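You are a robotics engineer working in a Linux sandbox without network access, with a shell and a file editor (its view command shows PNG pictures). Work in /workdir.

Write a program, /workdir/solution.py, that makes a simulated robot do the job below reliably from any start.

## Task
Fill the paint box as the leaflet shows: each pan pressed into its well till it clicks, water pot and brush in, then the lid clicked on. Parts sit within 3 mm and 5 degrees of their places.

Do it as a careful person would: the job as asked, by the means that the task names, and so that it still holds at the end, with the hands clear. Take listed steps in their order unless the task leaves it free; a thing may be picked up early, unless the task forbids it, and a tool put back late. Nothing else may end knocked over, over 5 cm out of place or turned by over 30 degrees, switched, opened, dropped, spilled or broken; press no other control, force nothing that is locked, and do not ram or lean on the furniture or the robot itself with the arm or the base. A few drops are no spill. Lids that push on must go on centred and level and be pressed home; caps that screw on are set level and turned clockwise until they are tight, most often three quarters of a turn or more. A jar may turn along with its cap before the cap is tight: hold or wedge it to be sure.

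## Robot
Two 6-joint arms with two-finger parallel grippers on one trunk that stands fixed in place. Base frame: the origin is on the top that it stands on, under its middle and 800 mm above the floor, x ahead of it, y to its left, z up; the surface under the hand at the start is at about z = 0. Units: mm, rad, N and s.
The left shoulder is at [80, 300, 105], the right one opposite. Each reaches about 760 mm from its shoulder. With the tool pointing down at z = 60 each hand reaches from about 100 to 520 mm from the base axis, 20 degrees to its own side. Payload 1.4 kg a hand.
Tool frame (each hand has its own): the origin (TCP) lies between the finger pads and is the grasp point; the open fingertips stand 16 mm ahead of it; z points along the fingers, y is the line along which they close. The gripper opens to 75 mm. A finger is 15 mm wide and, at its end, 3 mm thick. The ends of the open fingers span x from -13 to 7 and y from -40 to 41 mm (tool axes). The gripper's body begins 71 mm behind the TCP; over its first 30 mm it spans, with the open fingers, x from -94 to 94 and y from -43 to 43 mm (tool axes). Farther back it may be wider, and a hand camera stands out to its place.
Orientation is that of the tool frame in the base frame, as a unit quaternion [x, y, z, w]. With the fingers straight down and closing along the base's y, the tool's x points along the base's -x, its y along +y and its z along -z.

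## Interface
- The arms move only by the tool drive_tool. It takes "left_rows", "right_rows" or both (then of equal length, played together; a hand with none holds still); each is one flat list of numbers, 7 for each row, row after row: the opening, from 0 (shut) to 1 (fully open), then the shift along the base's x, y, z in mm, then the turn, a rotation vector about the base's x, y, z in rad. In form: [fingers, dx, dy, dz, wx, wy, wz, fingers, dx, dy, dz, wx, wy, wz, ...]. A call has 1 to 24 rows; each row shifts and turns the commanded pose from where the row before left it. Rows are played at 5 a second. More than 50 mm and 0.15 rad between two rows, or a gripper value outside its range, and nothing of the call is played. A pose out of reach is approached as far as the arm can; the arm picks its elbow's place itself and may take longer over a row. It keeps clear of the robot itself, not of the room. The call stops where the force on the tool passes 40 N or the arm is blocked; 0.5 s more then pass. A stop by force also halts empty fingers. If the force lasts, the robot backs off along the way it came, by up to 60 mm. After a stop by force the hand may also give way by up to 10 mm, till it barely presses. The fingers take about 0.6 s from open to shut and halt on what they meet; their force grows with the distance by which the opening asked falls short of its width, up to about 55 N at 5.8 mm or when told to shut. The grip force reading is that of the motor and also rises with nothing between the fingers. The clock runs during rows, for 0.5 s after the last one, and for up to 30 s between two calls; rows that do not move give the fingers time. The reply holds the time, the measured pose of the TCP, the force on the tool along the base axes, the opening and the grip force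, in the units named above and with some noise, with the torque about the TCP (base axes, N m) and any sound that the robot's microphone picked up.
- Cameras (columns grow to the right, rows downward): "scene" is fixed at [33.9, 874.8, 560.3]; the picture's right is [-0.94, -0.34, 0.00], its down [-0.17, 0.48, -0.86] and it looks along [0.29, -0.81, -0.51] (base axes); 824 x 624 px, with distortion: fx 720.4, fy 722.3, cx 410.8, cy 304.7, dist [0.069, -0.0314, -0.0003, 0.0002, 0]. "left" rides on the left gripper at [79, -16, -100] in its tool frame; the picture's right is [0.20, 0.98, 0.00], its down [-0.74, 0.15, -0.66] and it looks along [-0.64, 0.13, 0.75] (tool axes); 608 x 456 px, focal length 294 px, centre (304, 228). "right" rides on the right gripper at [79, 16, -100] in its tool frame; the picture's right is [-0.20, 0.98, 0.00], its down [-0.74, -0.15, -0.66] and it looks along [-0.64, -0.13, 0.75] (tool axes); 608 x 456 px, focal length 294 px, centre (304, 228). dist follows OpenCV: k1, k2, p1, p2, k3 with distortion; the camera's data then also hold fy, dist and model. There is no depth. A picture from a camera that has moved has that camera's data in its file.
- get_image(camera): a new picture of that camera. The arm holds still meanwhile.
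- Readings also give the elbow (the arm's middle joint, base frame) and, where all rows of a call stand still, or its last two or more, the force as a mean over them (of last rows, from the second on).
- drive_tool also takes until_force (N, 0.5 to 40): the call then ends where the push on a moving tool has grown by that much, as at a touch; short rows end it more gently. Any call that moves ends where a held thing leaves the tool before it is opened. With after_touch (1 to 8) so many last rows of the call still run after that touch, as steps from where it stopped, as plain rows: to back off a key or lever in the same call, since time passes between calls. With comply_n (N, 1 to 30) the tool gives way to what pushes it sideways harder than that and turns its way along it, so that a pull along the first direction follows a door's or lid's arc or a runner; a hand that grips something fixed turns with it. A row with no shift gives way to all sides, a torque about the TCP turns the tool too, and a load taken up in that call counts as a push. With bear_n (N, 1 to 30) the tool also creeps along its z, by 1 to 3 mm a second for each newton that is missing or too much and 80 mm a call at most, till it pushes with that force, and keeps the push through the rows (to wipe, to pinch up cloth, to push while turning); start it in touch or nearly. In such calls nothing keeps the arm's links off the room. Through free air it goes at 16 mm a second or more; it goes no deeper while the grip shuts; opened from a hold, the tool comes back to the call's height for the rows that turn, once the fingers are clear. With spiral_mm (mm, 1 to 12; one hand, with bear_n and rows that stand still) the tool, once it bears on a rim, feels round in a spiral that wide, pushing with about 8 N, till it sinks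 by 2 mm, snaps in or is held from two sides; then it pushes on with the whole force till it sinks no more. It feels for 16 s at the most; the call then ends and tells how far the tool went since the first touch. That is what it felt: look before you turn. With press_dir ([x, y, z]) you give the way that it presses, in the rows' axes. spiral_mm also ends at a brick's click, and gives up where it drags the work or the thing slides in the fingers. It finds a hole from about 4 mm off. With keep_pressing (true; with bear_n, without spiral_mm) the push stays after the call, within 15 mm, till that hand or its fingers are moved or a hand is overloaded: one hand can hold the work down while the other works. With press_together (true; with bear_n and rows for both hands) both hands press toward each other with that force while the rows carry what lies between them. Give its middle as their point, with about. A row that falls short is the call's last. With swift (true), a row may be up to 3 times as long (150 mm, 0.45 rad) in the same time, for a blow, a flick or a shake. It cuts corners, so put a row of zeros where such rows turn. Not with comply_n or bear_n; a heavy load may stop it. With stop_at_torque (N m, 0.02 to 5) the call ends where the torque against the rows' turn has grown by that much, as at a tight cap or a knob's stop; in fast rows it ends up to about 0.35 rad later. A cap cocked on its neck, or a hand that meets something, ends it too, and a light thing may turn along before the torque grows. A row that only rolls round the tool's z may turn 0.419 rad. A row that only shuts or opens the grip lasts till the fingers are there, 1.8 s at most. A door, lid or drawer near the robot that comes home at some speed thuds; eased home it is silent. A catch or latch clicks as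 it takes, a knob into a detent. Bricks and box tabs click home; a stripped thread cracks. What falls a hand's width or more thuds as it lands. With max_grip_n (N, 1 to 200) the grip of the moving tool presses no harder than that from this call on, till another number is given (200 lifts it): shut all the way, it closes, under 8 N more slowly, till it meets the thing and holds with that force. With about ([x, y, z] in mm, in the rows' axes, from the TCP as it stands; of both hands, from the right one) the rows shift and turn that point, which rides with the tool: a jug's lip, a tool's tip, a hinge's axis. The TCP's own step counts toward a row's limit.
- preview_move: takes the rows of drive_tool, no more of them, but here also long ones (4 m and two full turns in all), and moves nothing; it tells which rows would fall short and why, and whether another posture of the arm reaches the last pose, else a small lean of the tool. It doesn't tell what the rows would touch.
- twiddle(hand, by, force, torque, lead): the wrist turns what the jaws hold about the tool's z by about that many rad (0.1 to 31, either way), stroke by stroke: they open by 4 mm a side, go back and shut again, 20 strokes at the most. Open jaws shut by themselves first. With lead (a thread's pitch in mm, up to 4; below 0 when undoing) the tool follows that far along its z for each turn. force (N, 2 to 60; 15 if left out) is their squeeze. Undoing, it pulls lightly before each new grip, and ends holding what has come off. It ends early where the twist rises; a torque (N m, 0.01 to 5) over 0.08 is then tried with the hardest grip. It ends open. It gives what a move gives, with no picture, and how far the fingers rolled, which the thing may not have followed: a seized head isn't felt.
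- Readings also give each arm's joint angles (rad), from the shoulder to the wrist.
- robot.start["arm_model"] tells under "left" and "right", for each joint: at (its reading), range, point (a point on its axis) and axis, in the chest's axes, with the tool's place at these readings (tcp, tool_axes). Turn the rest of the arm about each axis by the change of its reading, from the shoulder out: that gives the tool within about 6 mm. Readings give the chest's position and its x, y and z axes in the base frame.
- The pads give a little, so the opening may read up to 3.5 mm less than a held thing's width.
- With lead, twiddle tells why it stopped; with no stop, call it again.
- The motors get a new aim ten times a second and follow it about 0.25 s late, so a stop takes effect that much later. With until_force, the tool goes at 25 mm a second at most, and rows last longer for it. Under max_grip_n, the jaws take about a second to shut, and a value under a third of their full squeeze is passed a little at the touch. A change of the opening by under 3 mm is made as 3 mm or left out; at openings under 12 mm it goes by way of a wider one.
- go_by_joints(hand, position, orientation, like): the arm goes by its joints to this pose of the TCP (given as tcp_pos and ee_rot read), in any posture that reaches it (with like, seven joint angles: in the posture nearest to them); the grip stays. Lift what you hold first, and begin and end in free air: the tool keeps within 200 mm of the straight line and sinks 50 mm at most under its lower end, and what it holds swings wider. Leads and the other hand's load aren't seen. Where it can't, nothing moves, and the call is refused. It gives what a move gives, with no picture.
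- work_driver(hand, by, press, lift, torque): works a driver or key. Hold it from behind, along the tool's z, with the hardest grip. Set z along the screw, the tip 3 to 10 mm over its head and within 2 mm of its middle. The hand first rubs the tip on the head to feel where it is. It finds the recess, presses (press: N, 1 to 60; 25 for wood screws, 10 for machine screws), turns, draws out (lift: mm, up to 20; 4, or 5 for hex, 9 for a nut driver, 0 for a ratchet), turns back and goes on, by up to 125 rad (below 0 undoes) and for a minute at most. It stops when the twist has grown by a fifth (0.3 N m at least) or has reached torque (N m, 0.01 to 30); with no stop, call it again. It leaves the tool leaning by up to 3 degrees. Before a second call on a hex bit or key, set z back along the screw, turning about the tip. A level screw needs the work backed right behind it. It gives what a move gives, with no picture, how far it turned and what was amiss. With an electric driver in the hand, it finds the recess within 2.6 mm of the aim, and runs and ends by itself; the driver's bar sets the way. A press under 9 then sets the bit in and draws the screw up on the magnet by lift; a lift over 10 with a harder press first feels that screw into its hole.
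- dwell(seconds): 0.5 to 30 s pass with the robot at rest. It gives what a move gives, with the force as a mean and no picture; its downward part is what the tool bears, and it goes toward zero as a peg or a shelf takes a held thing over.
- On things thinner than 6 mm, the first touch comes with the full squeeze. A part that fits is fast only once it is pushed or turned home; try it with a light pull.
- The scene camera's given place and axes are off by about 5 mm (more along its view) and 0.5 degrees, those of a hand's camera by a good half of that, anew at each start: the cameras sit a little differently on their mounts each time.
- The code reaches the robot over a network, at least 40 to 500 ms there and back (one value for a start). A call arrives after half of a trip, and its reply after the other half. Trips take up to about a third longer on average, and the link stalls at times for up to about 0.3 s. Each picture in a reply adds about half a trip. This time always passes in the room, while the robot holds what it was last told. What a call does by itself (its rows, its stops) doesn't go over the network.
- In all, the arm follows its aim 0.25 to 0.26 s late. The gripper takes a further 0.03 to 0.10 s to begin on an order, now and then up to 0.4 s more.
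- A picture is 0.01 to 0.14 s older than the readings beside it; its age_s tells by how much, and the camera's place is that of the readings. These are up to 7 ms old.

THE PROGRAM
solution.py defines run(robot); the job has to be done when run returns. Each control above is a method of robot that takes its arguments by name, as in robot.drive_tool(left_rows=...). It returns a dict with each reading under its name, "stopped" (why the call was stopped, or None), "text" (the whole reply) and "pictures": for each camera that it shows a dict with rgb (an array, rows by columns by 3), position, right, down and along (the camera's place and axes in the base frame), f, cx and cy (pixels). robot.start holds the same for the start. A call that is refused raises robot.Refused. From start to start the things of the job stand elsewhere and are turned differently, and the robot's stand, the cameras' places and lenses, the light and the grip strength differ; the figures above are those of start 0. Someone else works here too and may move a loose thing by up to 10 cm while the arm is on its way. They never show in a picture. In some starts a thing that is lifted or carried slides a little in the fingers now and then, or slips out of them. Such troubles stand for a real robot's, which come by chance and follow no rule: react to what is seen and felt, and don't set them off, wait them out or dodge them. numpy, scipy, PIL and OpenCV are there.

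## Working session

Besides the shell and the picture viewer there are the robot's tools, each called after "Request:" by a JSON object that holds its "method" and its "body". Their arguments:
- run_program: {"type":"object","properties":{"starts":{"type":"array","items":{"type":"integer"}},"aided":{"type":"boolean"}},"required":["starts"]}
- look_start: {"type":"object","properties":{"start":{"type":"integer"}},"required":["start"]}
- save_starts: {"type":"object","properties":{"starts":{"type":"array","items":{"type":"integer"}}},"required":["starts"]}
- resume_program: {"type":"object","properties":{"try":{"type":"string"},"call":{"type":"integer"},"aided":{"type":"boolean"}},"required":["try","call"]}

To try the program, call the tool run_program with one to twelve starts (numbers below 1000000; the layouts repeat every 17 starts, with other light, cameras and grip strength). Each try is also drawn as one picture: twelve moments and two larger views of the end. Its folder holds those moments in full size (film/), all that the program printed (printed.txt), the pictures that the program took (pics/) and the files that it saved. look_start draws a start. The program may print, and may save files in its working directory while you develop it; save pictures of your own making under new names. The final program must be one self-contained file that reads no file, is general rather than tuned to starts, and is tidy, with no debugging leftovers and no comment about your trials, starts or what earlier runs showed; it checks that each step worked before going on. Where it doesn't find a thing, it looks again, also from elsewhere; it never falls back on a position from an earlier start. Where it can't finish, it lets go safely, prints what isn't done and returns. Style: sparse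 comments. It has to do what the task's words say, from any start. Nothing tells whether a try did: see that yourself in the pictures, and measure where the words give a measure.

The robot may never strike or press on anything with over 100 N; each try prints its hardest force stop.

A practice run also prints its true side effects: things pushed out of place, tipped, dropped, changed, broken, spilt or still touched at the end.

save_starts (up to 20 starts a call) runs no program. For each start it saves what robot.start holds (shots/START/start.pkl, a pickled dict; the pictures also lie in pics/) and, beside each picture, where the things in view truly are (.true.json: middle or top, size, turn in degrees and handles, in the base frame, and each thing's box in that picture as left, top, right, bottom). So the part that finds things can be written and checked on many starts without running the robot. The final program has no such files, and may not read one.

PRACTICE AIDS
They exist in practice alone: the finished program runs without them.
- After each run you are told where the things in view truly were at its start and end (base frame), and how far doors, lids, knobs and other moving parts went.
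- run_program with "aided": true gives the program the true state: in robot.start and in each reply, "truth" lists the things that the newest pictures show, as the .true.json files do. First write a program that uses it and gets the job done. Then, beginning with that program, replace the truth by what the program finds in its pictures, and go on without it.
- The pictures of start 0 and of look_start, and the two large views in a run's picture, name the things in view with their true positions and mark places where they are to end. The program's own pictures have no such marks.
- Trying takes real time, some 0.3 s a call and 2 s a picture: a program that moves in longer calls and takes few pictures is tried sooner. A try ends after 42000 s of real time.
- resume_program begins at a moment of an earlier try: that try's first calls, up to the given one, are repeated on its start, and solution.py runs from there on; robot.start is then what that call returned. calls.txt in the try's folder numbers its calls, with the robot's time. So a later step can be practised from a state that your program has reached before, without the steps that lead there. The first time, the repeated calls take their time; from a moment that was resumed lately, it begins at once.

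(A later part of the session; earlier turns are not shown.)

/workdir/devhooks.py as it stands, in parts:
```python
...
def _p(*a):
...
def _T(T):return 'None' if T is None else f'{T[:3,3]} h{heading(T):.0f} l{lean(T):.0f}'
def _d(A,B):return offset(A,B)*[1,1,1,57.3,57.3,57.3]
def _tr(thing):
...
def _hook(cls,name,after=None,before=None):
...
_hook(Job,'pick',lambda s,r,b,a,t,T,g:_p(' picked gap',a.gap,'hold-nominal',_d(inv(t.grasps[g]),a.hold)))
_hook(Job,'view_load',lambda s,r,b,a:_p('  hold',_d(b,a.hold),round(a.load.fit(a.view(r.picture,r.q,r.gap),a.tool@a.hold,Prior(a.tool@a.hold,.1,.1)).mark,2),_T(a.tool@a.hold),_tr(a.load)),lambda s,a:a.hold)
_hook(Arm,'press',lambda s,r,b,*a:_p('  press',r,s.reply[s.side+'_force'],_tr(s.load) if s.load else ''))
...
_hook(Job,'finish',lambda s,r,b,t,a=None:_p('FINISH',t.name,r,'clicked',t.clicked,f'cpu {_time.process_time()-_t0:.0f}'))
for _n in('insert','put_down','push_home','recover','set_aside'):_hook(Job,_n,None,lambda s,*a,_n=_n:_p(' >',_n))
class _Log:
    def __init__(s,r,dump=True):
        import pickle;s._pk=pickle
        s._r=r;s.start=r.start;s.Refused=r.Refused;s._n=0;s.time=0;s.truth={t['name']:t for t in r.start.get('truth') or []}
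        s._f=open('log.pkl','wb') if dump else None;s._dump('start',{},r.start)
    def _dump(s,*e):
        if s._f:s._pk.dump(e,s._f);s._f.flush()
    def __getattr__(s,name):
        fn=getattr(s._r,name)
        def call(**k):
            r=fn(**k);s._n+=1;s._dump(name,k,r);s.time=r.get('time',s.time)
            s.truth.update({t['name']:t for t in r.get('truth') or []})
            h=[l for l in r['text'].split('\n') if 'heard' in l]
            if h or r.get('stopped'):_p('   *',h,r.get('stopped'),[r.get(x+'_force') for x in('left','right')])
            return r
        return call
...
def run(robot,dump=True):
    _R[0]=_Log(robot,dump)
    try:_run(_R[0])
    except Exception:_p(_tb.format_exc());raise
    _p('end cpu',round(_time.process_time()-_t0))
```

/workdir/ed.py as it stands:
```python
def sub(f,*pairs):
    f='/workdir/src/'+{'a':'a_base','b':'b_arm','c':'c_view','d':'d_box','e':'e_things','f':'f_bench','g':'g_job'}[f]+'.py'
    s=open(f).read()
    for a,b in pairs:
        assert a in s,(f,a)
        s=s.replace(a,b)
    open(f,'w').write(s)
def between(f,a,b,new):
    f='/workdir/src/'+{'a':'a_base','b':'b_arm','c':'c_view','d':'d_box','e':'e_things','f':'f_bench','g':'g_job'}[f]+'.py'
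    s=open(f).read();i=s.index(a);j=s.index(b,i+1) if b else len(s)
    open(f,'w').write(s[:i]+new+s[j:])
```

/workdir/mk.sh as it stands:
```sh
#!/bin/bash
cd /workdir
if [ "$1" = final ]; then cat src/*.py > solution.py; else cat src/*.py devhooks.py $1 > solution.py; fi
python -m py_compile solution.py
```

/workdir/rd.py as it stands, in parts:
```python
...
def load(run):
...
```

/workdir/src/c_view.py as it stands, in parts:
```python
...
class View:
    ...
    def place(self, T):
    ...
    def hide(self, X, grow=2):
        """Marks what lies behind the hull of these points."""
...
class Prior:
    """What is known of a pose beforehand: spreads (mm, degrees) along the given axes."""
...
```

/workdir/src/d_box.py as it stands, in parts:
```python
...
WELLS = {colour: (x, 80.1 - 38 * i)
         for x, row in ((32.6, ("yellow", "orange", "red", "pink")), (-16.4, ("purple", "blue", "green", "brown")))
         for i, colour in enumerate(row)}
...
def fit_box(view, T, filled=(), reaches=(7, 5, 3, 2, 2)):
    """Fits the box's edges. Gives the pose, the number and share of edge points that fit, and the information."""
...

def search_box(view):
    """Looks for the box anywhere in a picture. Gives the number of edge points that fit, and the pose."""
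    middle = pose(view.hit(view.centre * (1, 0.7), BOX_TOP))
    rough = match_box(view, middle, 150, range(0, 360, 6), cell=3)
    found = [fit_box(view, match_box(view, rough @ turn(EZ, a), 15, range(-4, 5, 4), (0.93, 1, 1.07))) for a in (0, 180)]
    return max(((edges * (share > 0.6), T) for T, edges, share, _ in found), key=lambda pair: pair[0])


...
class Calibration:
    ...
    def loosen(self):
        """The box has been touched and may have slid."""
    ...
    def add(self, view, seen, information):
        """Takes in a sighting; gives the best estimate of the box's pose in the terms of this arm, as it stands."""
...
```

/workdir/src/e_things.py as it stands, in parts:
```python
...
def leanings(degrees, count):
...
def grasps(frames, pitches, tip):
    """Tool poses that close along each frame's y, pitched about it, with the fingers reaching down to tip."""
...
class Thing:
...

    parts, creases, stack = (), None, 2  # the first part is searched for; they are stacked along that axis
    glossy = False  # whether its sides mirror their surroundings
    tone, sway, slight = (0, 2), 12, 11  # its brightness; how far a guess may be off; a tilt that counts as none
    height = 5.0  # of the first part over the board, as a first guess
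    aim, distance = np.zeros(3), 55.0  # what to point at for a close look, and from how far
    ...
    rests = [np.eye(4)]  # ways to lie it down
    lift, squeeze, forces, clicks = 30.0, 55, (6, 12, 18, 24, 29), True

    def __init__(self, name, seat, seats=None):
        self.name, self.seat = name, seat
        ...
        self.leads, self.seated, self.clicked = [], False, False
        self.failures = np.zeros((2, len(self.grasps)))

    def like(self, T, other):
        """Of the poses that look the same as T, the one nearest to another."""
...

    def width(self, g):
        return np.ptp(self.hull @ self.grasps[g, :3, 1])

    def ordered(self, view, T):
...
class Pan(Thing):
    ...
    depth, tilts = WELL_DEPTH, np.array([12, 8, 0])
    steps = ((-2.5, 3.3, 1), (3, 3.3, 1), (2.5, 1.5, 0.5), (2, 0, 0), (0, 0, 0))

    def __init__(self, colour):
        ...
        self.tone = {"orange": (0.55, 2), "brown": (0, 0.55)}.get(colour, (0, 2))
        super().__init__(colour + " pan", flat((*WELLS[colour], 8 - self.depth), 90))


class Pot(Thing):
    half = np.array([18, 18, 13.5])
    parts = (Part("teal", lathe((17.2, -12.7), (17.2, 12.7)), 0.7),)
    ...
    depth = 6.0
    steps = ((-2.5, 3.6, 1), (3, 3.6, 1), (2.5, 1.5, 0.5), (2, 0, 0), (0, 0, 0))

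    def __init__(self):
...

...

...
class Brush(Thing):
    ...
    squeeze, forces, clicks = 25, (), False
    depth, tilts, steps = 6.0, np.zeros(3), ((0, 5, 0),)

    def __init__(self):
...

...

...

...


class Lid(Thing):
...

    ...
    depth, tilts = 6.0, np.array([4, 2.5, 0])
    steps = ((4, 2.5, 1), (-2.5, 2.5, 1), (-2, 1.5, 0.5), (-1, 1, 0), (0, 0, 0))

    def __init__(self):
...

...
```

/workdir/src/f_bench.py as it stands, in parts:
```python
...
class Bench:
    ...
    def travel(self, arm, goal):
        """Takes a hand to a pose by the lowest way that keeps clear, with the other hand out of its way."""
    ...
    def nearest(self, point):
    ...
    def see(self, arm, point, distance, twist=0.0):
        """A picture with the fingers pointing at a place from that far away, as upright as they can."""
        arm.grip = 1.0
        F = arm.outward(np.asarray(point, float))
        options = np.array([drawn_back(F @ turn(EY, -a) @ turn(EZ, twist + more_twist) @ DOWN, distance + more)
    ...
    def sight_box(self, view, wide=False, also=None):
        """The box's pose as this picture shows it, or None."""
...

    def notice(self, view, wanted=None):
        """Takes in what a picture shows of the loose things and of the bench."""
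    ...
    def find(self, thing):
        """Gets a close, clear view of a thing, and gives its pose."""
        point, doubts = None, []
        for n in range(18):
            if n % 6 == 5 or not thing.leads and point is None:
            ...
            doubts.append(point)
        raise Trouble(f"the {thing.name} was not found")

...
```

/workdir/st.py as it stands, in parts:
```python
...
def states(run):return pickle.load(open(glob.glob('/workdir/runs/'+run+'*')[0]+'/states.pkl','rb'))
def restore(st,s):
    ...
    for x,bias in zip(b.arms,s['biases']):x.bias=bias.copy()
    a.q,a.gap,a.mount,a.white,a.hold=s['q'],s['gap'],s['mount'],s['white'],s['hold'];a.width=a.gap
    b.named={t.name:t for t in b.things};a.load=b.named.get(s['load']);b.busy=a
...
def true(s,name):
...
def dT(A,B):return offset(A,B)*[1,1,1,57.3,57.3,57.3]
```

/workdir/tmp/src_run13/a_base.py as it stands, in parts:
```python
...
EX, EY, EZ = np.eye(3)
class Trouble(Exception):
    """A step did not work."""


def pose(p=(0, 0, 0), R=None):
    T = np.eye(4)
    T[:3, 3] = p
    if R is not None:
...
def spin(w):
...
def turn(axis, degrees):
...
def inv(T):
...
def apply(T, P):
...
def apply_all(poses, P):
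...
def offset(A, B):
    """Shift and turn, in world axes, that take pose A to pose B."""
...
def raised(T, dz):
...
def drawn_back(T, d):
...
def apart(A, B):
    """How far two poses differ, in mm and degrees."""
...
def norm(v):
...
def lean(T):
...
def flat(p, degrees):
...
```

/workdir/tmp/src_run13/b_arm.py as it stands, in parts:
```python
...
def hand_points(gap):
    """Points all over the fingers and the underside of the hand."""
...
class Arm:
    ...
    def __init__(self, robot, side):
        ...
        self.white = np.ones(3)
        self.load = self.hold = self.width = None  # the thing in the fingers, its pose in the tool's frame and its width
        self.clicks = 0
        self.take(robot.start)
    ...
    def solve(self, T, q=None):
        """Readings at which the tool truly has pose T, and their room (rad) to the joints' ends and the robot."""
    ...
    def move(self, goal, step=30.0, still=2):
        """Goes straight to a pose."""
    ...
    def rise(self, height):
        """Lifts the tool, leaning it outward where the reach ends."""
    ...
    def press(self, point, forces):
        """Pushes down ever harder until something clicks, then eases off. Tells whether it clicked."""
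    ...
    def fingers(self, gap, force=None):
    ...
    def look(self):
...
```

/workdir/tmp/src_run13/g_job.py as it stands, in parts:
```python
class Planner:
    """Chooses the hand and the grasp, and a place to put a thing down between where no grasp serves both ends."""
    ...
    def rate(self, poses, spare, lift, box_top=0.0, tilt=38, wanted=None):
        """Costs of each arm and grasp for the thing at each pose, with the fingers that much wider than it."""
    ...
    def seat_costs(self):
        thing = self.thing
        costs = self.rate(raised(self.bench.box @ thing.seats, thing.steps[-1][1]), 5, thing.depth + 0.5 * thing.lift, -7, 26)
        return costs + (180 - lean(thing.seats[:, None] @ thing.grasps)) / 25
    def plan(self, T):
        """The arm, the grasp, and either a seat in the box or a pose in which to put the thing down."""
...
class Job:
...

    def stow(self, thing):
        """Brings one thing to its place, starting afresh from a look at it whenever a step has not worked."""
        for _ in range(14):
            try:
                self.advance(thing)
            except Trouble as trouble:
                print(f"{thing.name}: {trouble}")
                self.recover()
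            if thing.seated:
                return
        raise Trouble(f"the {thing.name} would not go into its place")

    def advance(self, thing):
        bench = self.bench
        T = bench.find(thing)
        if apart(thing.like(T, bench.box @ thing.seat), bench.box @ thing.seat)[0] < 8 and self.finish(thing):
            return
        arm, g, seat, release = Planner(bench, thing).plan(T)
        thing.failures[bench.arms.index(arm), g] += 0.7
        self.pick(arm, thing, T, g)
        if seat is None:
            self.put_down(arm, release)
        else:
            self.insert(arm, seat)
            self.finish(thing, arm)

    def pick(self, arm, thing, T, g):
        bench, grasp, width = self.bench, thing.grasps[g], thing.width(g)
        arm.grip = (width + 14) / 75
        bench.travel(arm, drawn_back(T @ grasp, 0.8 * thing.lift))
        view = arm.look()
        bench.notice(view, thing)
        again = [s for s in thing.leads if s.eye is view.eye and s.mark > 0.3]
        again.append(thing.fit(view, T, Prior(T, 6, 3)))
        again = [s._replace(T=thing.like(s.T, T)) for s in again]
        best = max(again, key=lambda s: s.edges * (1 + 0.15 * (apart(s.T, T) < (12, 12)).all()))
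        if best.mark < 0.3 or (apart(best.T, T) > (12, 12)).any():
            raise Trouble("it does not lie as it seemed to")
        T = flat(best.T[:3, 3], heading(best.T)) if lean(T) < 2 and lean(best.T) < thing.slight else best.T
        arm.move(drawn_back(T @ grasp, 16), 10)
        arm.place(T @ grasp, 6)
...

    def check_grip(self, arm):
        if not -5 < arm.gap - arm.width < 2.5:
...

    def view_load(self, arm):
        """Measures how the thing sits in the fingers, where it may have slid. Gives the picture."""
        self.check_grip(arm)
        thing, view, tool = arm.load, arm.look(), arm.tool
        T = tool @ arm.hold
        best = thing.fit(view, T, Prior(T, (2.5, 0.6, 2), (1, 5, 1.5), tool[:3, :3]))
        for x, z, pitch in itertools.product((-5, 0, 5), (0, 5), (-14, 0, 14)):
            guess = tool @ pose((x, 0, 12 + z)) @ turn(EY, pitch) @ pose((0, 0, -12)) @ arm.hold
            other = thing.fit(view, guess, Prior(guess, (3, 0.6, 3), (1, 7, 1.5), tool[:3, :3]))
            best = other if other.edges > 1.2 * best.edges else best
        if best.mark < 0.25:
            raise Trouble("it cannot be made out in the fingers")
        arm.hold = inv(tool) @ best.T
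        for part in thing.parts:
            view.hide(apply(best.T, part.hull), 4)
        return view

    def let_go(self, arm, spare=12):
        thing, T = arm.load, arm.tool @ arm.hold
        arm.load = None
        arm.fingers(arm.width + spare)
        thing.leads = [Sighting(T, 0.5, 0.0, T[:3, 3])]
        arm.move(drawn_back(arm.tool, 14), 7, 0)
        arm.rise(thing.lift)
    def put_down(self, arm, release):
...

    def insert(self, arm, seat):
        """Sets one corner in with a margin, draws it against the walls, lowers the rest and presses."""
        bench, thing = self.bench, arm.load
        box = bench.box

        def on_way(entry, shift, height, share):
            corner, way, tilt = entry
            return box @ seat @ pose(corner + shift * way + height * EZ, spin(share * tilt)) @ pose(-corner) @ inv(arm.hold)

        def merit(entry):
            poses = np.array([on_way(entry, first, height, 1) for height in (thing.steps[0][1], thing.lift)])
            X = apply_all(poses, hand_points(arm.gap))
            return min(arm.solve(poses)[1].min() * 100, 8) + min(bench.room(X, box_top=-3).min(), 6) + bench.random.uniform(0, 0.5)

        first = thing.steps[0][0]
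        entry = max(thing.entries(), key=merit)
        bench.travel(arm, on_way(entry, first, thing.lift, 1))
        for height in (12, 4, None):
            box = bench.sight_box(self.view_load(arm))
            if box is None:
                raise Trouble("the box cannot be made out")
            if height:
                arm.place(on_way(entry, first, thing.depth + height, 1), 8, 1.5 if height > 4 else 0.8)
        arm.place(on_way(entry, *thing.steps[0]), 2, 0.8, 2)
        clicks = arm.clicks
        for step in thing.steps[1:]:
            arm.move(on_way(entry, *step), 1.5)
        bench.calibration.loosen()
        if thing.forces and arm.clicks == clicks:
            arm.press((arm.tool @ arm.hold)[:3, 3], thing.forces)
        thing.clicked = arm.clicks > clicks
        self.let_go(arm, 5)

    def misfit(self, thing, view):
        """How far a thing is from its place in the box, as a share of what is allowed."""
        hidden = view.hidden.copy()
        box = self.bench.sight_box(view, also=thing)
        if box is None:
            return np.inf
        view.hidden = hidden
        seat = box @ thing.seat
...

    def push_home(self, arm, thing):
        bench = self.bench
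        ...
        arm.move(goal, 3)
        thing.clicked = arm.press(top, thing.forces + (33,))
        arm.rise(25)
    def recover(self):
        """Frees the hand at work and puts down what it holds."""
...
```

View /workdir/tmp/m.png

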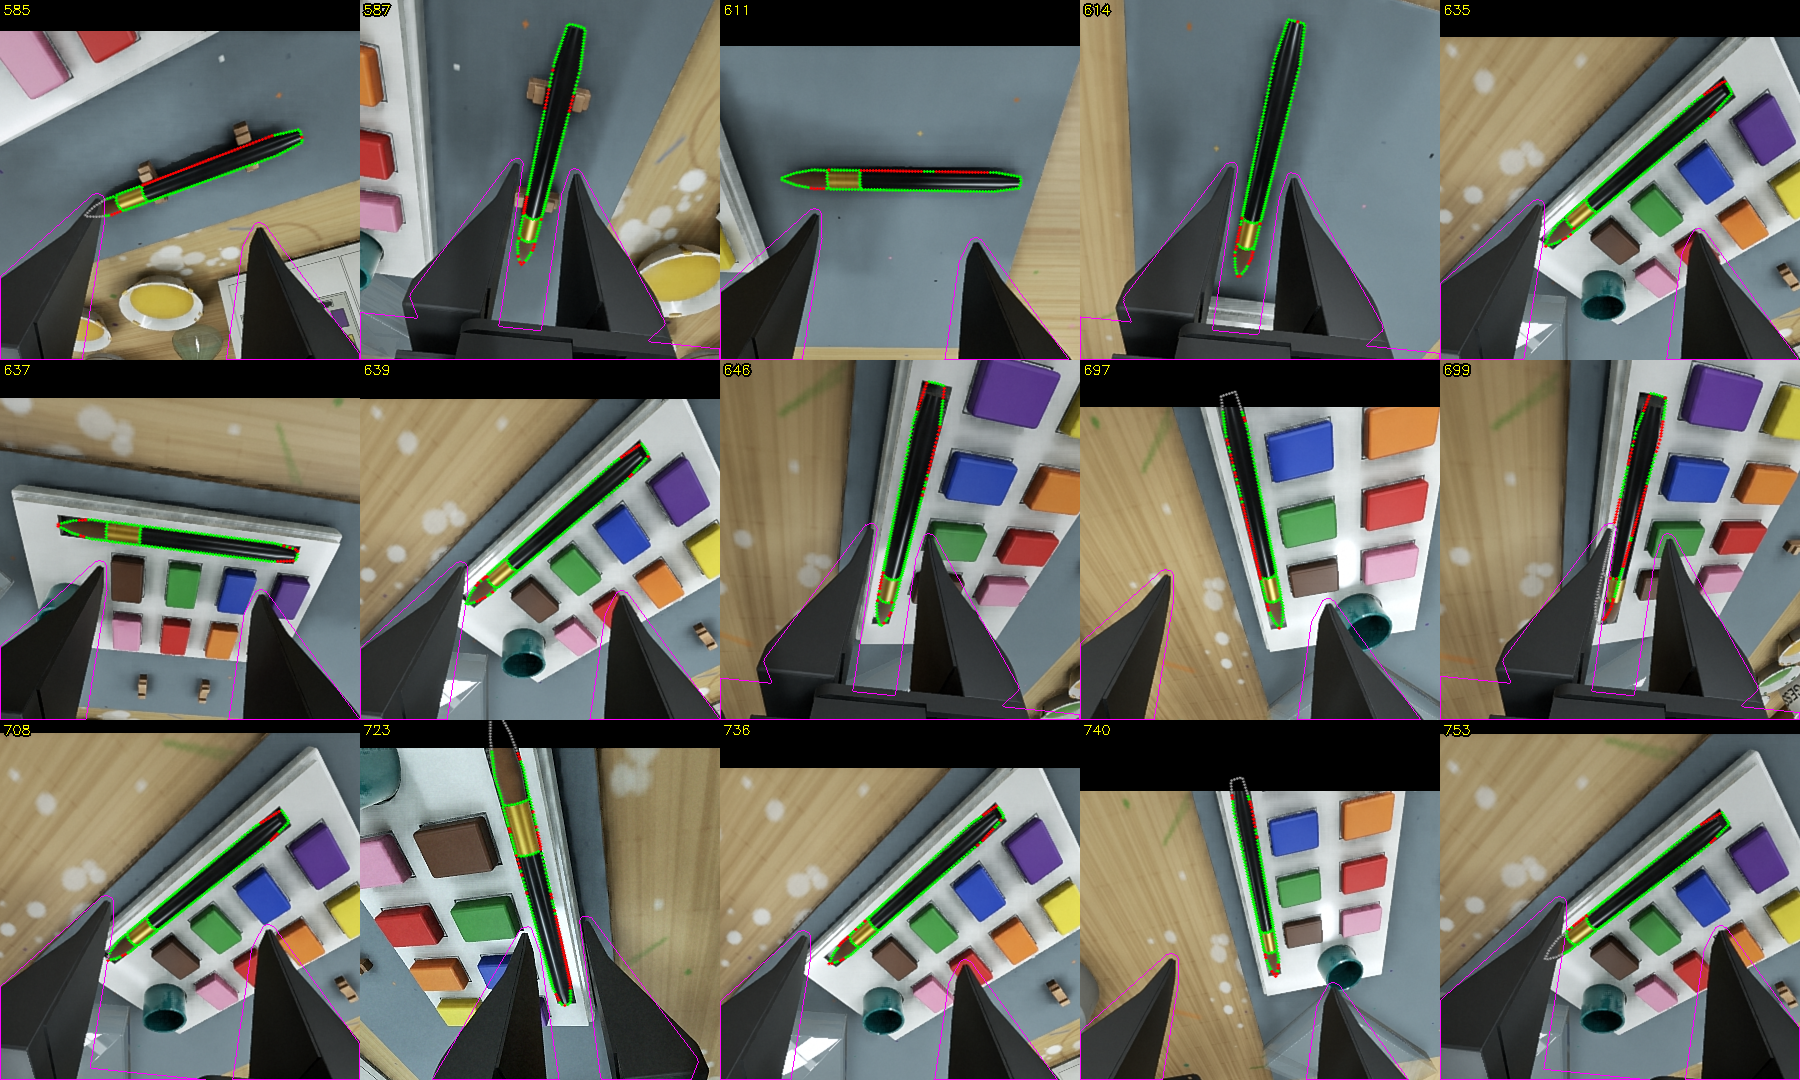

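```bash
cd /workdir && python - <<'E'
from ed import *
sub('e',('''    lift, squeeze, forces, clicks = 30.0, 55, (6, 12, 18, 24, 29), True
''','''    lift, squeeze, forces, clicks = 30.0, 55, (6, 12, 18, 24, 29, 33), True
    give = 12.0  # degrees by which it may turn between the fingers
    play = (3, 5)  # how freely it is fitted when its place in the box is checked
    allowed = (2.5, 2.5, 3.5, 5)  # how far off its place it may then seem: along its axes, and turned
'''),
('''        self.failures = np.zeros((2, len(self.grasps)))
''','''        self.failures = np.zeros((2, 1)) + self.dislikes()

    def dislikes(self):
        """Costs of the grasps that give a poor view of the thing in the fingers."""
        return np.zeros(len(self.grasps))
'''),
('''    steps = ((-2.5, 3.3, 1), (3, 3.3, 1), (2.5, 1.5, 0.5), (2, 0, 0), (0, 0, 0))
''','''    steps = ((-3, 1.2, 1), (3, 1, 1), (2.5, 0.3, 0.5), (2, -0.5, 0), (0, -0.5, 0))
'''),
('''flat((*WELLS[colour], 8 - self.depth), 90))
''','''flat((*WELLS[colour], 8 - self.depth), 90))

    def dislikes(self):
        return 0.4 * abs(self.grasps[:, 0, 1])
'''),
('''    steps = ((-2.5, 3.6, 1), (3, 3.6, 1), (2.5, 1.5, 0.5), (2, 0, 0), (0, 0, 0))
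''','''    steps = ((-3, 1.5, 1), (3, 1, 1), (2.5, 0.3, 0.5), (2, -0.5, 0), (0, -1, 0))
    allowed = (2.5, 2.5, 3.5, 3.2)
'''),
('''    depth, tilts, steps = 6.0, np.zeros(3), ((0, 5, 0),)
''','''    depth, tilts, steps = 6.0, np.zeros(3), ((0, 4.5, 0),)
    give, play, allowed = 3.0, ((3, 3, 0.1), (0.1, 0.1, 3)), (2.2, 2.9, 1, 3)
'''),
('''    def width(self, g):
        return 12.0
''','''    def dislikes(self):
        return 1.5 * (self.grasps[:, 1, 0] > 0)

    def width(self, g):
        return 12.0
'''),
('''    steps = ((4, 2.5, 1), (-2.5, 2.5, 1), (-2, 1.5, 0.5), (-1, 1, 0), (0, 0, 0))
''','''    steps = ((3.5, 1.8, 1), (-3, 1.5, 1), (-2.5, 1, 0.5), (-1.5, 0, 0), (0, 0, 0))
    give, play, allowed = 3.0, (3, 2), (2.5, 2.5, 3.5, 1.5)
'''))
sub('b',('''        self.load = self.hold = self.width = None  # the thing in the fingers, its pose in the tool's frame and its width
''','''        self.load = self.width = None  # the thing in the fingers
        self.hold = self.grasped = None  # its pose in the tool's frame: as last seen, and as it was taken
'''))
sub('g',('''        costs = self.rate(raised(self.bench.box @ thing.seats, thing.steps[-1][1]), 5,''','''        costs = self.rate(raised(self.bench.box @ thing.seats, max(thing.steps[-1][1], 0)), 5,'''))
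between('g','    def stow(','    def check_grip','''    def stow(self, thing):
        """Brings one thing to its place, starting afresh from a look at it whenever a step has not worked."""
        misses = 0
        for _ in range(12):
            try:
                self.advance(thing)
            except Trouble as trouble:
                print(f"{thing.name}: {trouble}")
                self.recover()
                misses += isinstance(trouble, Lost)
            if thing.seated:
                return
            if misses == 2:
                break
        raise Trouble(f"the {thing.name} could not be put in its place")

    def advance(self, thing):
        bench = self.bench
        T = bench.find(thing)
        if norm(T[:3, 3] - (bench.box @ thing.seat)[:3, 3]) < 12 and self.finish(thing):
            return
        arm, g, seat, release = Planner(bench, thing).plan(T)
        thing.failures[bench.arms.index(arm), g] += 0.7
        self.pick(arm, thing, T, g)
        if seat is None:
            self.put_down(arm, release)
        else:
            self.insert(arm, seat)
            self.finish(thing, arm)

    def pick(self, arm, thing, T, g):
        bench, grasp, width = self.bench, thing.grasps[g], thing.width(g)
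        arm.grip = (width + 14) / 75
        bench.travel(arm, drawn_back(T @ grasp, 0.8 * thing.lift))
        view = arm.look()
        bench.notice(view, thing)
        same = thing.fit(view, T, Prior(T, (4, 4, 1.5), 0.3 + 2.5 * np.array([lean(T) > 2, lean(T) > 2, 1])))
        others = [s._replace(T=thing.like(s.T, T)) for s in thing.leads if s.eye is view.eye and s.edges > 1.2 * same.edges]
        best = max(others + [same], key=lambda s: s.edges)
        if best.mark < 0.35 or (apart(best.T, T) > (12, 12)).any():
            raise Trouble("it does not lie as it seemed to")
        T = best.T
        thing.leads = [best]
        arm.move(drawn_back(T @ grasp, 16), 10)
        arm.place(T @ grasp, 6)
        hold = inv(arm.tool) @ T
        arm.fingers(0, thing.squeeze)
        arm.load, arm.width, thing.clicked = thing, width, False
        arm.hold = arm.grasped = pose((hold[0, 3], 0, hold[2, 3]), grasp[:3, :3].T)
        self.check_grip(arm)
        arm.rise(thing.lift)
        self.check_grip(arm)
        thing.leads = []

''')
between('g','    def view_load(','    def let_go','''    def view_load(self, arm):
        """Measures how the thing sits in the fingers, where it may have slid. Gives the picture."""
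        self.check_grip(arm)
        thing, view, tool = arm.load, arm.look(), arm.tool

        def fit(hold, shift):
            T = tool @ hold
            return thing.fit(view, T, Prior(T, shift, (1, thing.give / 3, 1.5), tool[:3, :3]), shaded=True)

        best = fit(arm.grasped, (1.5, 0.6, 1.2))
        slides = itertools.product((-5, 0, 5), (0, 4, 8), (-thing.give, 0, thing.give)) if best.mark < 0.8 else ()
        slid = max((fit(pose((x, 0, 12 + z)) @ turn(EY, pitch) @ pose((0, 0, -12)) @ arm.grasped, (3, 0.6, 2.5))
                    for x, z, pitch in slides), key=lambda s: s.edges, default=best)
        if slid.edges > 1.25 * best.edges and slid.mark > best.mark + 0.12:
            best, arm.grasped = slid, inv(tool) @ slid.T
        if best.mark < 0.3:
            raise Trouble("it cannot be made out in the fingers")
        arm.hold = inv(tool) @ best.T
        for part in thing.parts:
            view.hide(apply(best.T, part.hull), 4)
        return view

''')
between('g','    def insert(','    def push_home','''    def insert(self, arm, seat):
        """Puts the load into its place; where that has not worked, lifts it and tries again."""
        thing, tried = arm.load, []
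        for _ in range(4):
            if self.enter(arm, seat, tried):
                break
            self.check_grip(arm)
            if len(tried) < 4:
                arm.rise(thing.depth + 14)
        self.let_go(arm, 5)

    def enter(self, arm, seat, tried):
        """Sets one corner in with a margin, draws it against the walls, lowers the rest and presses."""
        bench, thing = self.bench, arm.load
        box, entries, first = bench.box, thing.entries(), thing.steps[0][0]

        def on_way(k, shift, height, share):
            corner, way, tilt = entries[k]
            return box @ seat @ pose(corner + shift * way + height * EZ, spin(share * tilt)) @ pose(-corner) @ inv(arm.hold)

        def merit(k):
            poses = np.array([on_way(k, first, height, 1) for height in (thing.steps[0][1], thing.lift)])
            room = bench.room(apply_all(poses, hand_points(arm.gap)), box_top=-3).min()
            return min(arm.solve(poses)[1].min() * 100, 8) + min(room, 6) - 1.5 * tried.count(k) + bench.random.uniform(0, 0.5)

        k = max(range(len(entries)), key=merit)
        tried.append(k)
        for _ in range(3):
            bench.travel(arm, on_way(k, first, thing.lift, 1))
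            before, box = box, bench.sight_box(self.view_load(arm))
            box = bench.find_box(arm) if box is None else box
            if apart(box, before)[0] < 10:
                break
        for height in (12, 4):
            arm.place(on_way(k, first, thing.depth + height, 1), 8, 1.5 if height > 4 else 0.8)
            before, box = box, bench.sight_box(self.view_load(arm))
            if box is None or apart(box, before)[0] > 10:
                raise Trouble("the box is not where it was")
        clicks = arm.clicks
        arm.place(on_way(k, first, max(thing.depth + 1.5, thing.steps[0][1]), 1), 2, 0.7, 2)
        for step in thing.steps:
            arm.move(on_way(k, *step), 1.5)
        bench.calibration.loosen()
        if thing.forces and arm.clicks == clicks:
            arm.press((arm.tool @ arm.hold)[:3, 3], thing.forces)
        thing.clicked = arm.clicks > clicks
        miss = offset(on_way(k, *thing.steps[-1]), arm.tool)
        return thing.clicked if thing.clicks else miss[2] < 4 and norm(miss[:2]) < 3

    def misfit(self, thing, view):
        """How far a thing seems to be from its place in the box, as a share of what is allowed."""
        box = self.bench.sight_box(view, also=thing)
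        if box is None:
            return np.inf
        seat = box @ thing.seat
        guesses = [seat] + [seat @ L for L in leanings(6, 4) * (thing.give > 6)]
        s = max((thing.fit(view, T, Prior(T, *thing.play, seat[:3, :3]), thing.depth - thing.half[2] + 0.5, True)
                 for T in guesses), key=lambda s: s.edges * (1.1 if lean(s.T) < 3 else 1))
        T = thing.like(s.T, seat)
        return (np.r_[abs(apply(inv(seat), T[:3, 3])), apart(T, seat)[1]] / thing.allowed).max() if s.mark > 0.35 else np.inf

    def finish(self, thing, arm=None):
        """Checks that a thing is in its place, and presses it home with the fingertips if it has not clicked."""
        bench = self.bench
        point = apply(bench.box @ thing.seat, thing.aim)
        arm = arm or bench.nearest(point)

        def in_place():
            return any(self.misfit(thing, bench.see(arm, point, thing.distance, twist)) < 1 + thing.clicked for twist in (0, 50))

        if not in_place():
            return False
        if thing.clicks and not thing.clicked:
            self.push_home(arm, thing)
            if not in_place():
                return False
        thing.seated, thing.leads = True, []
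        return True

''')
sub('g',('thing.forces + (33,))','thing.forces)'))
sub('a',('''    """A step did not work."""
''','''    """A step did not work."""


class Lost(Trouble):
    """A search has turned up nothing."""
'''))
sub('f',('''        raise Trouble(f"the {thing.name} was not found")''','''        raise Lost(f"the {thing.name} was not found")'''),
('for n in range(18):','for n in range(12):'),
('''    def notice(self, view''','''    def find_box(self, arm):
        """Looks for the box again from higher up, all round its last place."""
        filled = [thing for thing in self.things if thing.seated]
        for dx, dy in ((0, 0), (0, 70), (0, -70), (60, 0), (-50, 0)):
            with contextlib.suppress(Trouble):
                view = self.see(arm, self.box[:3, 3] + (dx, dy, 0), 110)
                for part in arm.load.parts if arm.load else ():
                    view.hide(apply(arm.tool @ arm.hold, part.hull), 4)
                edges, T = search_box(view, filled)
                if edges > 100:
                    return self.calibration.add(view, T, fit_box(view, T, filled)[3])
        raise Lost("the paint box was not found")

    def notice(self, view'''),
('''        arm.grip = 1.0
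        F = arm.outward''','''        arm.grip = arm.grip if arm.load else 1.0
        F = arm.outward'''))
sub('d',('def search_box(view):','def search_box(view, filled=()):'),('(0.93, 1, 1.07))) for a in (0, 180)]','(0.93, 1, 1.07)), filled) for a in (0, 180)]'))
E
sed -i 's/a.width=a.gap/a.width=a.gap;a.grasped=a.hold/' st.py
cat > t32.py <<'E'
from st import *
st,S=states(sys.argv[1]);first=None
for n in sorted(S):
    s=S[n]
    if 'pick' in s['who']:first=None
    if 'view_load' in s['who']:
        j,b,a,v=restore(st,s)
        if first is None:first=a.hold
        a.grasped=first;a.width=a.gap;old=a.hold
        try:v=j.view_load(a)
        except Trouble as e:print(n,e);continue
        B=b.sight_box(v);T=a.tool@a.hold;t=true(s,a.load.name);tb=s['truth']['porcelain paint box']
        mark=a.load.fit(a.look(),T,Prior(T,.1,.1),shaded=True).mark
        TB=flat((*tb['centre'][:2],28),tb['yaw']+90)
        print(n,a.load.name,'slid' if a.grasped is not first else '',round(mark,2),dT(first,a.hold),'err',None if B is None else apply(inv(B),T[:3,3])-apply(inv(TB),np.array(t['centre'])-[0,0,10*(a.load.name=='lid')]),round(lean(T)),t['tilt']);first=a.grasped
    if 'finish' in s['who']:
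        j,b,a,v=restore(st,s);th=[t for t in b.things if not t.seated][0];t=true(s,th.name)
        print(n,'   misfit',th.name,round(j.misfit(th,v),2),t['centre'],t['tilt'])
E
python t32.py 013
```

```text
56 yellow pan  0.92 [-0.3  0.3  1.4  0.   4.3  0.2] err [-0.4  1.1  1.6] 18 14
58 yellow pan  0.92 [-0.2  0.3  1.3 -0.   4.6  0.3] err [-1.2  0.7  1.1] 16 12
60 yellow pan  0.94 [-0.3  0.3  1.4  0.   4.5  0.3] err [-0.8  0.6  0.8] 15 11
73    misfit yellow pan 1.04 [318.0, 130.0, 30.0] 0
85 orange pan  0.63 [ 0.1  0.5 -0.2  0.1  2.9  0.4] err [-1.2  0.1  1.1] 13 14
108 orange pan  0.83 [ 1.6 -0.2 -0.7 -0.   4.8 -0.4] err [-0.7 -0.9  0.2] 11 15
112 orange pan  0.81 [ 1.5 -0.1 -0.6  0.2  5.1 -0.5] err [-1.2 -1.4  1. ] 15 20
116 orange pan  0.82 [ 1.3 -0.3 -0.5  0.1  4.4 -0.3] err [-0.9 -0.6  1.2] 10 14
131    misfit orange pan 0.46 [318.0, 92.0, 30.0] 0
142 red pan  0.95 [ 1.6  0.3  1.1  0.2  4.7 -0.5] err [-0.8  0.5  0.6] 11 14
145 red pan  0.92 [ 0.9  0.4  2.   0.1 -1.7 -0.4] err [-0.3 -0.2  0. ] 20 17
148 red pan  0.89 [ 1.7  0.3  0.9  0.2  4.6 -0.5] err [-0.8  0.7  0.8] 9 12
163    misfit red pan 0.79 [318.0, 54.0, 30.0] 0
178 pink pan  0.82 [ 0.1  0.5  0.6  0.  -2.2  0.3] err [-0.4 -0.2 -0.7] 13 14
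181 pink pan  0.74 [ 0.1  0.9  0.6 -0.  -1.9  0.4] err [ 0.2  0.5 -1.2] 15 17
200 pink pan  0.64 [-0.2 -0.1  0.1  0.2  2.9 -0.7] err [-2.3 -0.2  1.6] 12 14
202 pink pan  0.68 [-0.  -0.2  0.   0.   3.9 -0.2] err [-2.1 -0.2  1.6] 12 13
206 pink pan  0.74 [-0.1 -0.  -0.   0.3  4.1 -0. ] err [-2.1 -0.2  1.9] 14 16
221    misfit pink pan 0.71 [318.0, 16.0, 30.0] 0
233 purple pan  0.98 [0.3 0.4 1.6 0.  1.9 0. ] err [-0.7  0.6 -0.1] 16 14
236 purple pan  0.98 [ 0.3  0.4  1.6  0.   2.1 -0. ] err [-0.3  0.2  0.1] 14 12
239 purple pan  0.98 [0.4 0.3 1.5 0.  2.1 0. ] err [-1.3  0.8 -0.2] 15 13
254    misfit purple pan 0.64 [269.0, 130.0, 30.0] 0
264 blue pan  0.77 [ 0.6  0.4  1.4 -0.1  2.8  0.5] err [ 0.3 -0.5 -0. ] 13 13
267 blue pan  0.77 [ 0.7  0.5  1.3 -0.2  3.6  0.7] err [-0.6  0.4 -0.4] 12 14
271 blue pan  0.79 [ 1.   0.5  0.6 -0.1  3.1  0.7] err [-1.   0.5 -0. ] 12 13
288    misfit blue pan 2.1 [267.0, 91.0, 33.0] 12
290    misfit blue pan 1.65 [267.0, 91.0, 33.0] 12
294    misfit blue pan 1.38 [267.0, 91.0, 33.0] 12
296    misfit blue pan 1.62 [267.0, 91.0, 33.0] 12
306 blue pan  0.9 [-0.2 -0.5  1.3  0.1 -1.3 -0.2] err [-0.2 -0.3  0.4] 13 14
309 blue pan  0.88 [-0.1 -0.5  1.3  0.1 -1.1 -0.2] err [ 0.  -0.1 -0.2] 15 16
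311 blue pan  0.92 [-0.3 -0.4  1.4 -0.  -1.5 -0.2] err [-0.4 -0.2  0.4] 15 16
327    misfit blue pan 0.27 [269.0, 92.0, 30.0] 0
340 green pan  0.9 [-0.9  0.2  1.5 -0.1 -2.7  0.2] err [-0.2 -0.3 -0.6] 16 14
343 green pan  0.92 [-0.9  0.3  1.2  0.  -3.6  0. ] err [-0.9 -0.8 -1. ] 15 11
347 green pan  0.87 [-1.   0.2  1.6 -0.1 -3.3  0.2] err [-0.8 -0.7 -1.2] 14 11
362    misfit green pan 0.87 [269.0, 54.0, 30.0] 0
375 brown pan  0.95 [-0.5  0.1  1.8  0.   1.4 -0.1] err [-0.4  0.4 -0.3] 15 14
379 brown pan  0.96 [-0.3  0.1  1.6  0.   1.6 -0.1] err [-1.2  0.1 -0.4] 15 13
383 brown pan  0.98 [-0.2 -0.1  1.4  0.   1.6 -0.1] err [-0.6  0.7 -0.4] 15 13
398    misfit brown pan 0.39 [269.0, 16.0, 30.0] 0
450 water pot  0.68 [ 1.5  0.8 -1.2 -0.4 -2.   0.2] err [-0.8 -0.3  0.8] 14 15
454 water pot  0.69 [ 1.7  0.3 -1.4  0.6 -1.5 -0. ] err [-0.7 -0.2  0.8] 16 17
458 water pot  0.71 [ 1.2  0.5 -1.   0.5 -2.  -0. ] err [-0.5 -0.2  0.6] 17 18
471    misfit water pot 1.58 [299.0, -26.0, 37.0] 7
473    misfit water pot 2.18 [299.0, -26.0, 37.0] 7
579    misfit water pot 1.88 [299.0, -26.0, 37.0] 7
581    misfit water pot 1.74 [299.0, -26.0, 37.0] 7
595 brush slid 0.56 [-1.1  0.8 -3.   0.  -0.2  0.4] err [ 0.3 -3.1 -5.9] 1 94
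598 brush slid 0.66 [ 5.7 -0.1 -4.  -0.   0.3  0.4] err [ 0.9  2.3 -2.2] 2 92
602 brush  0.69 [ 0.4 -0.2 -0.9 -0.  -0.3  0.2] err [-0.3  2.1 -0.9] 2 93
622 brush  0.66 [-0.5  0.8 -2.  -0.1  0.1  0.9] err [-0.   0.1 -3.6] 0 94
624 brush  0.68 [-0.5  0.9 -1.9 -0.2 -0.1  1. ] err [ 0.4  0.2 -4.5] 1 94
628 brush  0.6 [-0.6  1.  -1.2 -0.1  0.3  0.8] err [ 1.  -0.4 -4.5] 2 95
635    misfit brush 0.61 [238.0, 48.0, 28.0] 90
637    misfit brush 0.7 [238.0, 48.0, 28.0] 90
641    misfit brush 0.67 [238.0, 48.0, 28.0] 90
643    misfit brush 0.66 [238.0, 48.0, 28.0] 90
710    misfit brush 0.59 [238.0, 48.0, 28.0] 90
712    misfit brush 0.68 [238.0, 48.0, 28.0] 90
718    misfit brush 0.55 [238.0, 48.0, 28.0] 90
720    misfit brush 0.68 [238.0, 48.0, 28.0] 90
755    misfit brush 0.62 [239.0, 48.0, 28.0] 90
767 lid  0.6 [-0.7 -0.5  0.4  1.  -0.   0.5] err [-0.7 -0.4  0.4] 5 4
771 lid  0.66 [-0.7 -0.4  0.4  1.  -0.3  0.4] err [-0.3 -0.4 -0.2] 4 4
775 lid  0.62 [-0.7 -0.5  0.4  1.1  0.   0.4] err [-0.2 -1.2  0.1] 4 4
792    misfit lid 3.77 [286.0, 54.0, 53.0] 2
794    misfit lid 2.2 [286.0, 54.0, 53.0] 2
```

```bash
cd /workdir && python - <<'E'
s=open('devhooks.py').read()
s=s.replace("            r=fn(**k);s._n+=1;","            if name=='get_image':\n                s._pics=s.__dict__.get('_pics',0)+1\n                if s._pics>CUT:raise _Cut\n            r=fn(**k);s._n+=1;")
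s=s.replace("class _Log:","CUT=200\nclass _Cut(BaseException):pass\nclass _Log:")
s=s.replace("    except Exception:_p(_tb","    except _Cut:_p('CUT OFF');print('cut off')\n    except Exception:_p(_tb")
s=s.replace("_p('end cpu',round(_time.process_time()-_t0))","_p('end cpu',round(_time.process_time()-_t0),'pics',_R[0].__dict__.get('_pics'))")
s=s.replace("Prior(a.tool@a.hold,.1,.1)).mark","Prior(a.tool@a.hold,.1,.1),shaded=True).mark")
s=s.replace("for _n in('insert',","_hook(Job,'enter',lambda s,r,b,a,seat,t:_p('  entered',r,t,_d(s.bench.box@a.load.seat,a.load.like(a.tool@a.hold,s.bench.box@a.load.seat)),_tr(a.load)))\n_hook(Bench,'find_box',lambda s,r,b,a:_p('  refound box',_T(r)))\nfor _n in('insert',")
open('devhooks.py','w').write(s)
E
rm -f runs/013*/log.pkl; rm -rf runs/013*/pics; ./mk.sh && python t23.py 0 4 9 | cut -c1-250
```

```text
0 [410.0, 50.0] yel l32/0 | ora l32/12 | red l32/0 | pin l32/0 | pur l32/0 | blu l32/0 | gre l32/0 | bro l32/0 | wat l36/0 | bru FAIL | lid r24/0 1s
4 [410.0, 50.0] yel l32/0 | ora l32/0 | red l32/0 | pin l32/0 | pur l32/0 | blu l32/0 | gre l32/0 | bro l32/0 | wat l36/0 | bru FAIL | lid r24/0 1s
9 [360.0, -50.0] yel l32/0 | ora l32/60>(349,84,l30) l32/0 | red l32/0 | pin l32/0 | pur r32/0 | blu l32/0 | gre l32/0 | bro l32/0 | wat r36/0 | bru FAIL | lid r24/0 1s
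```

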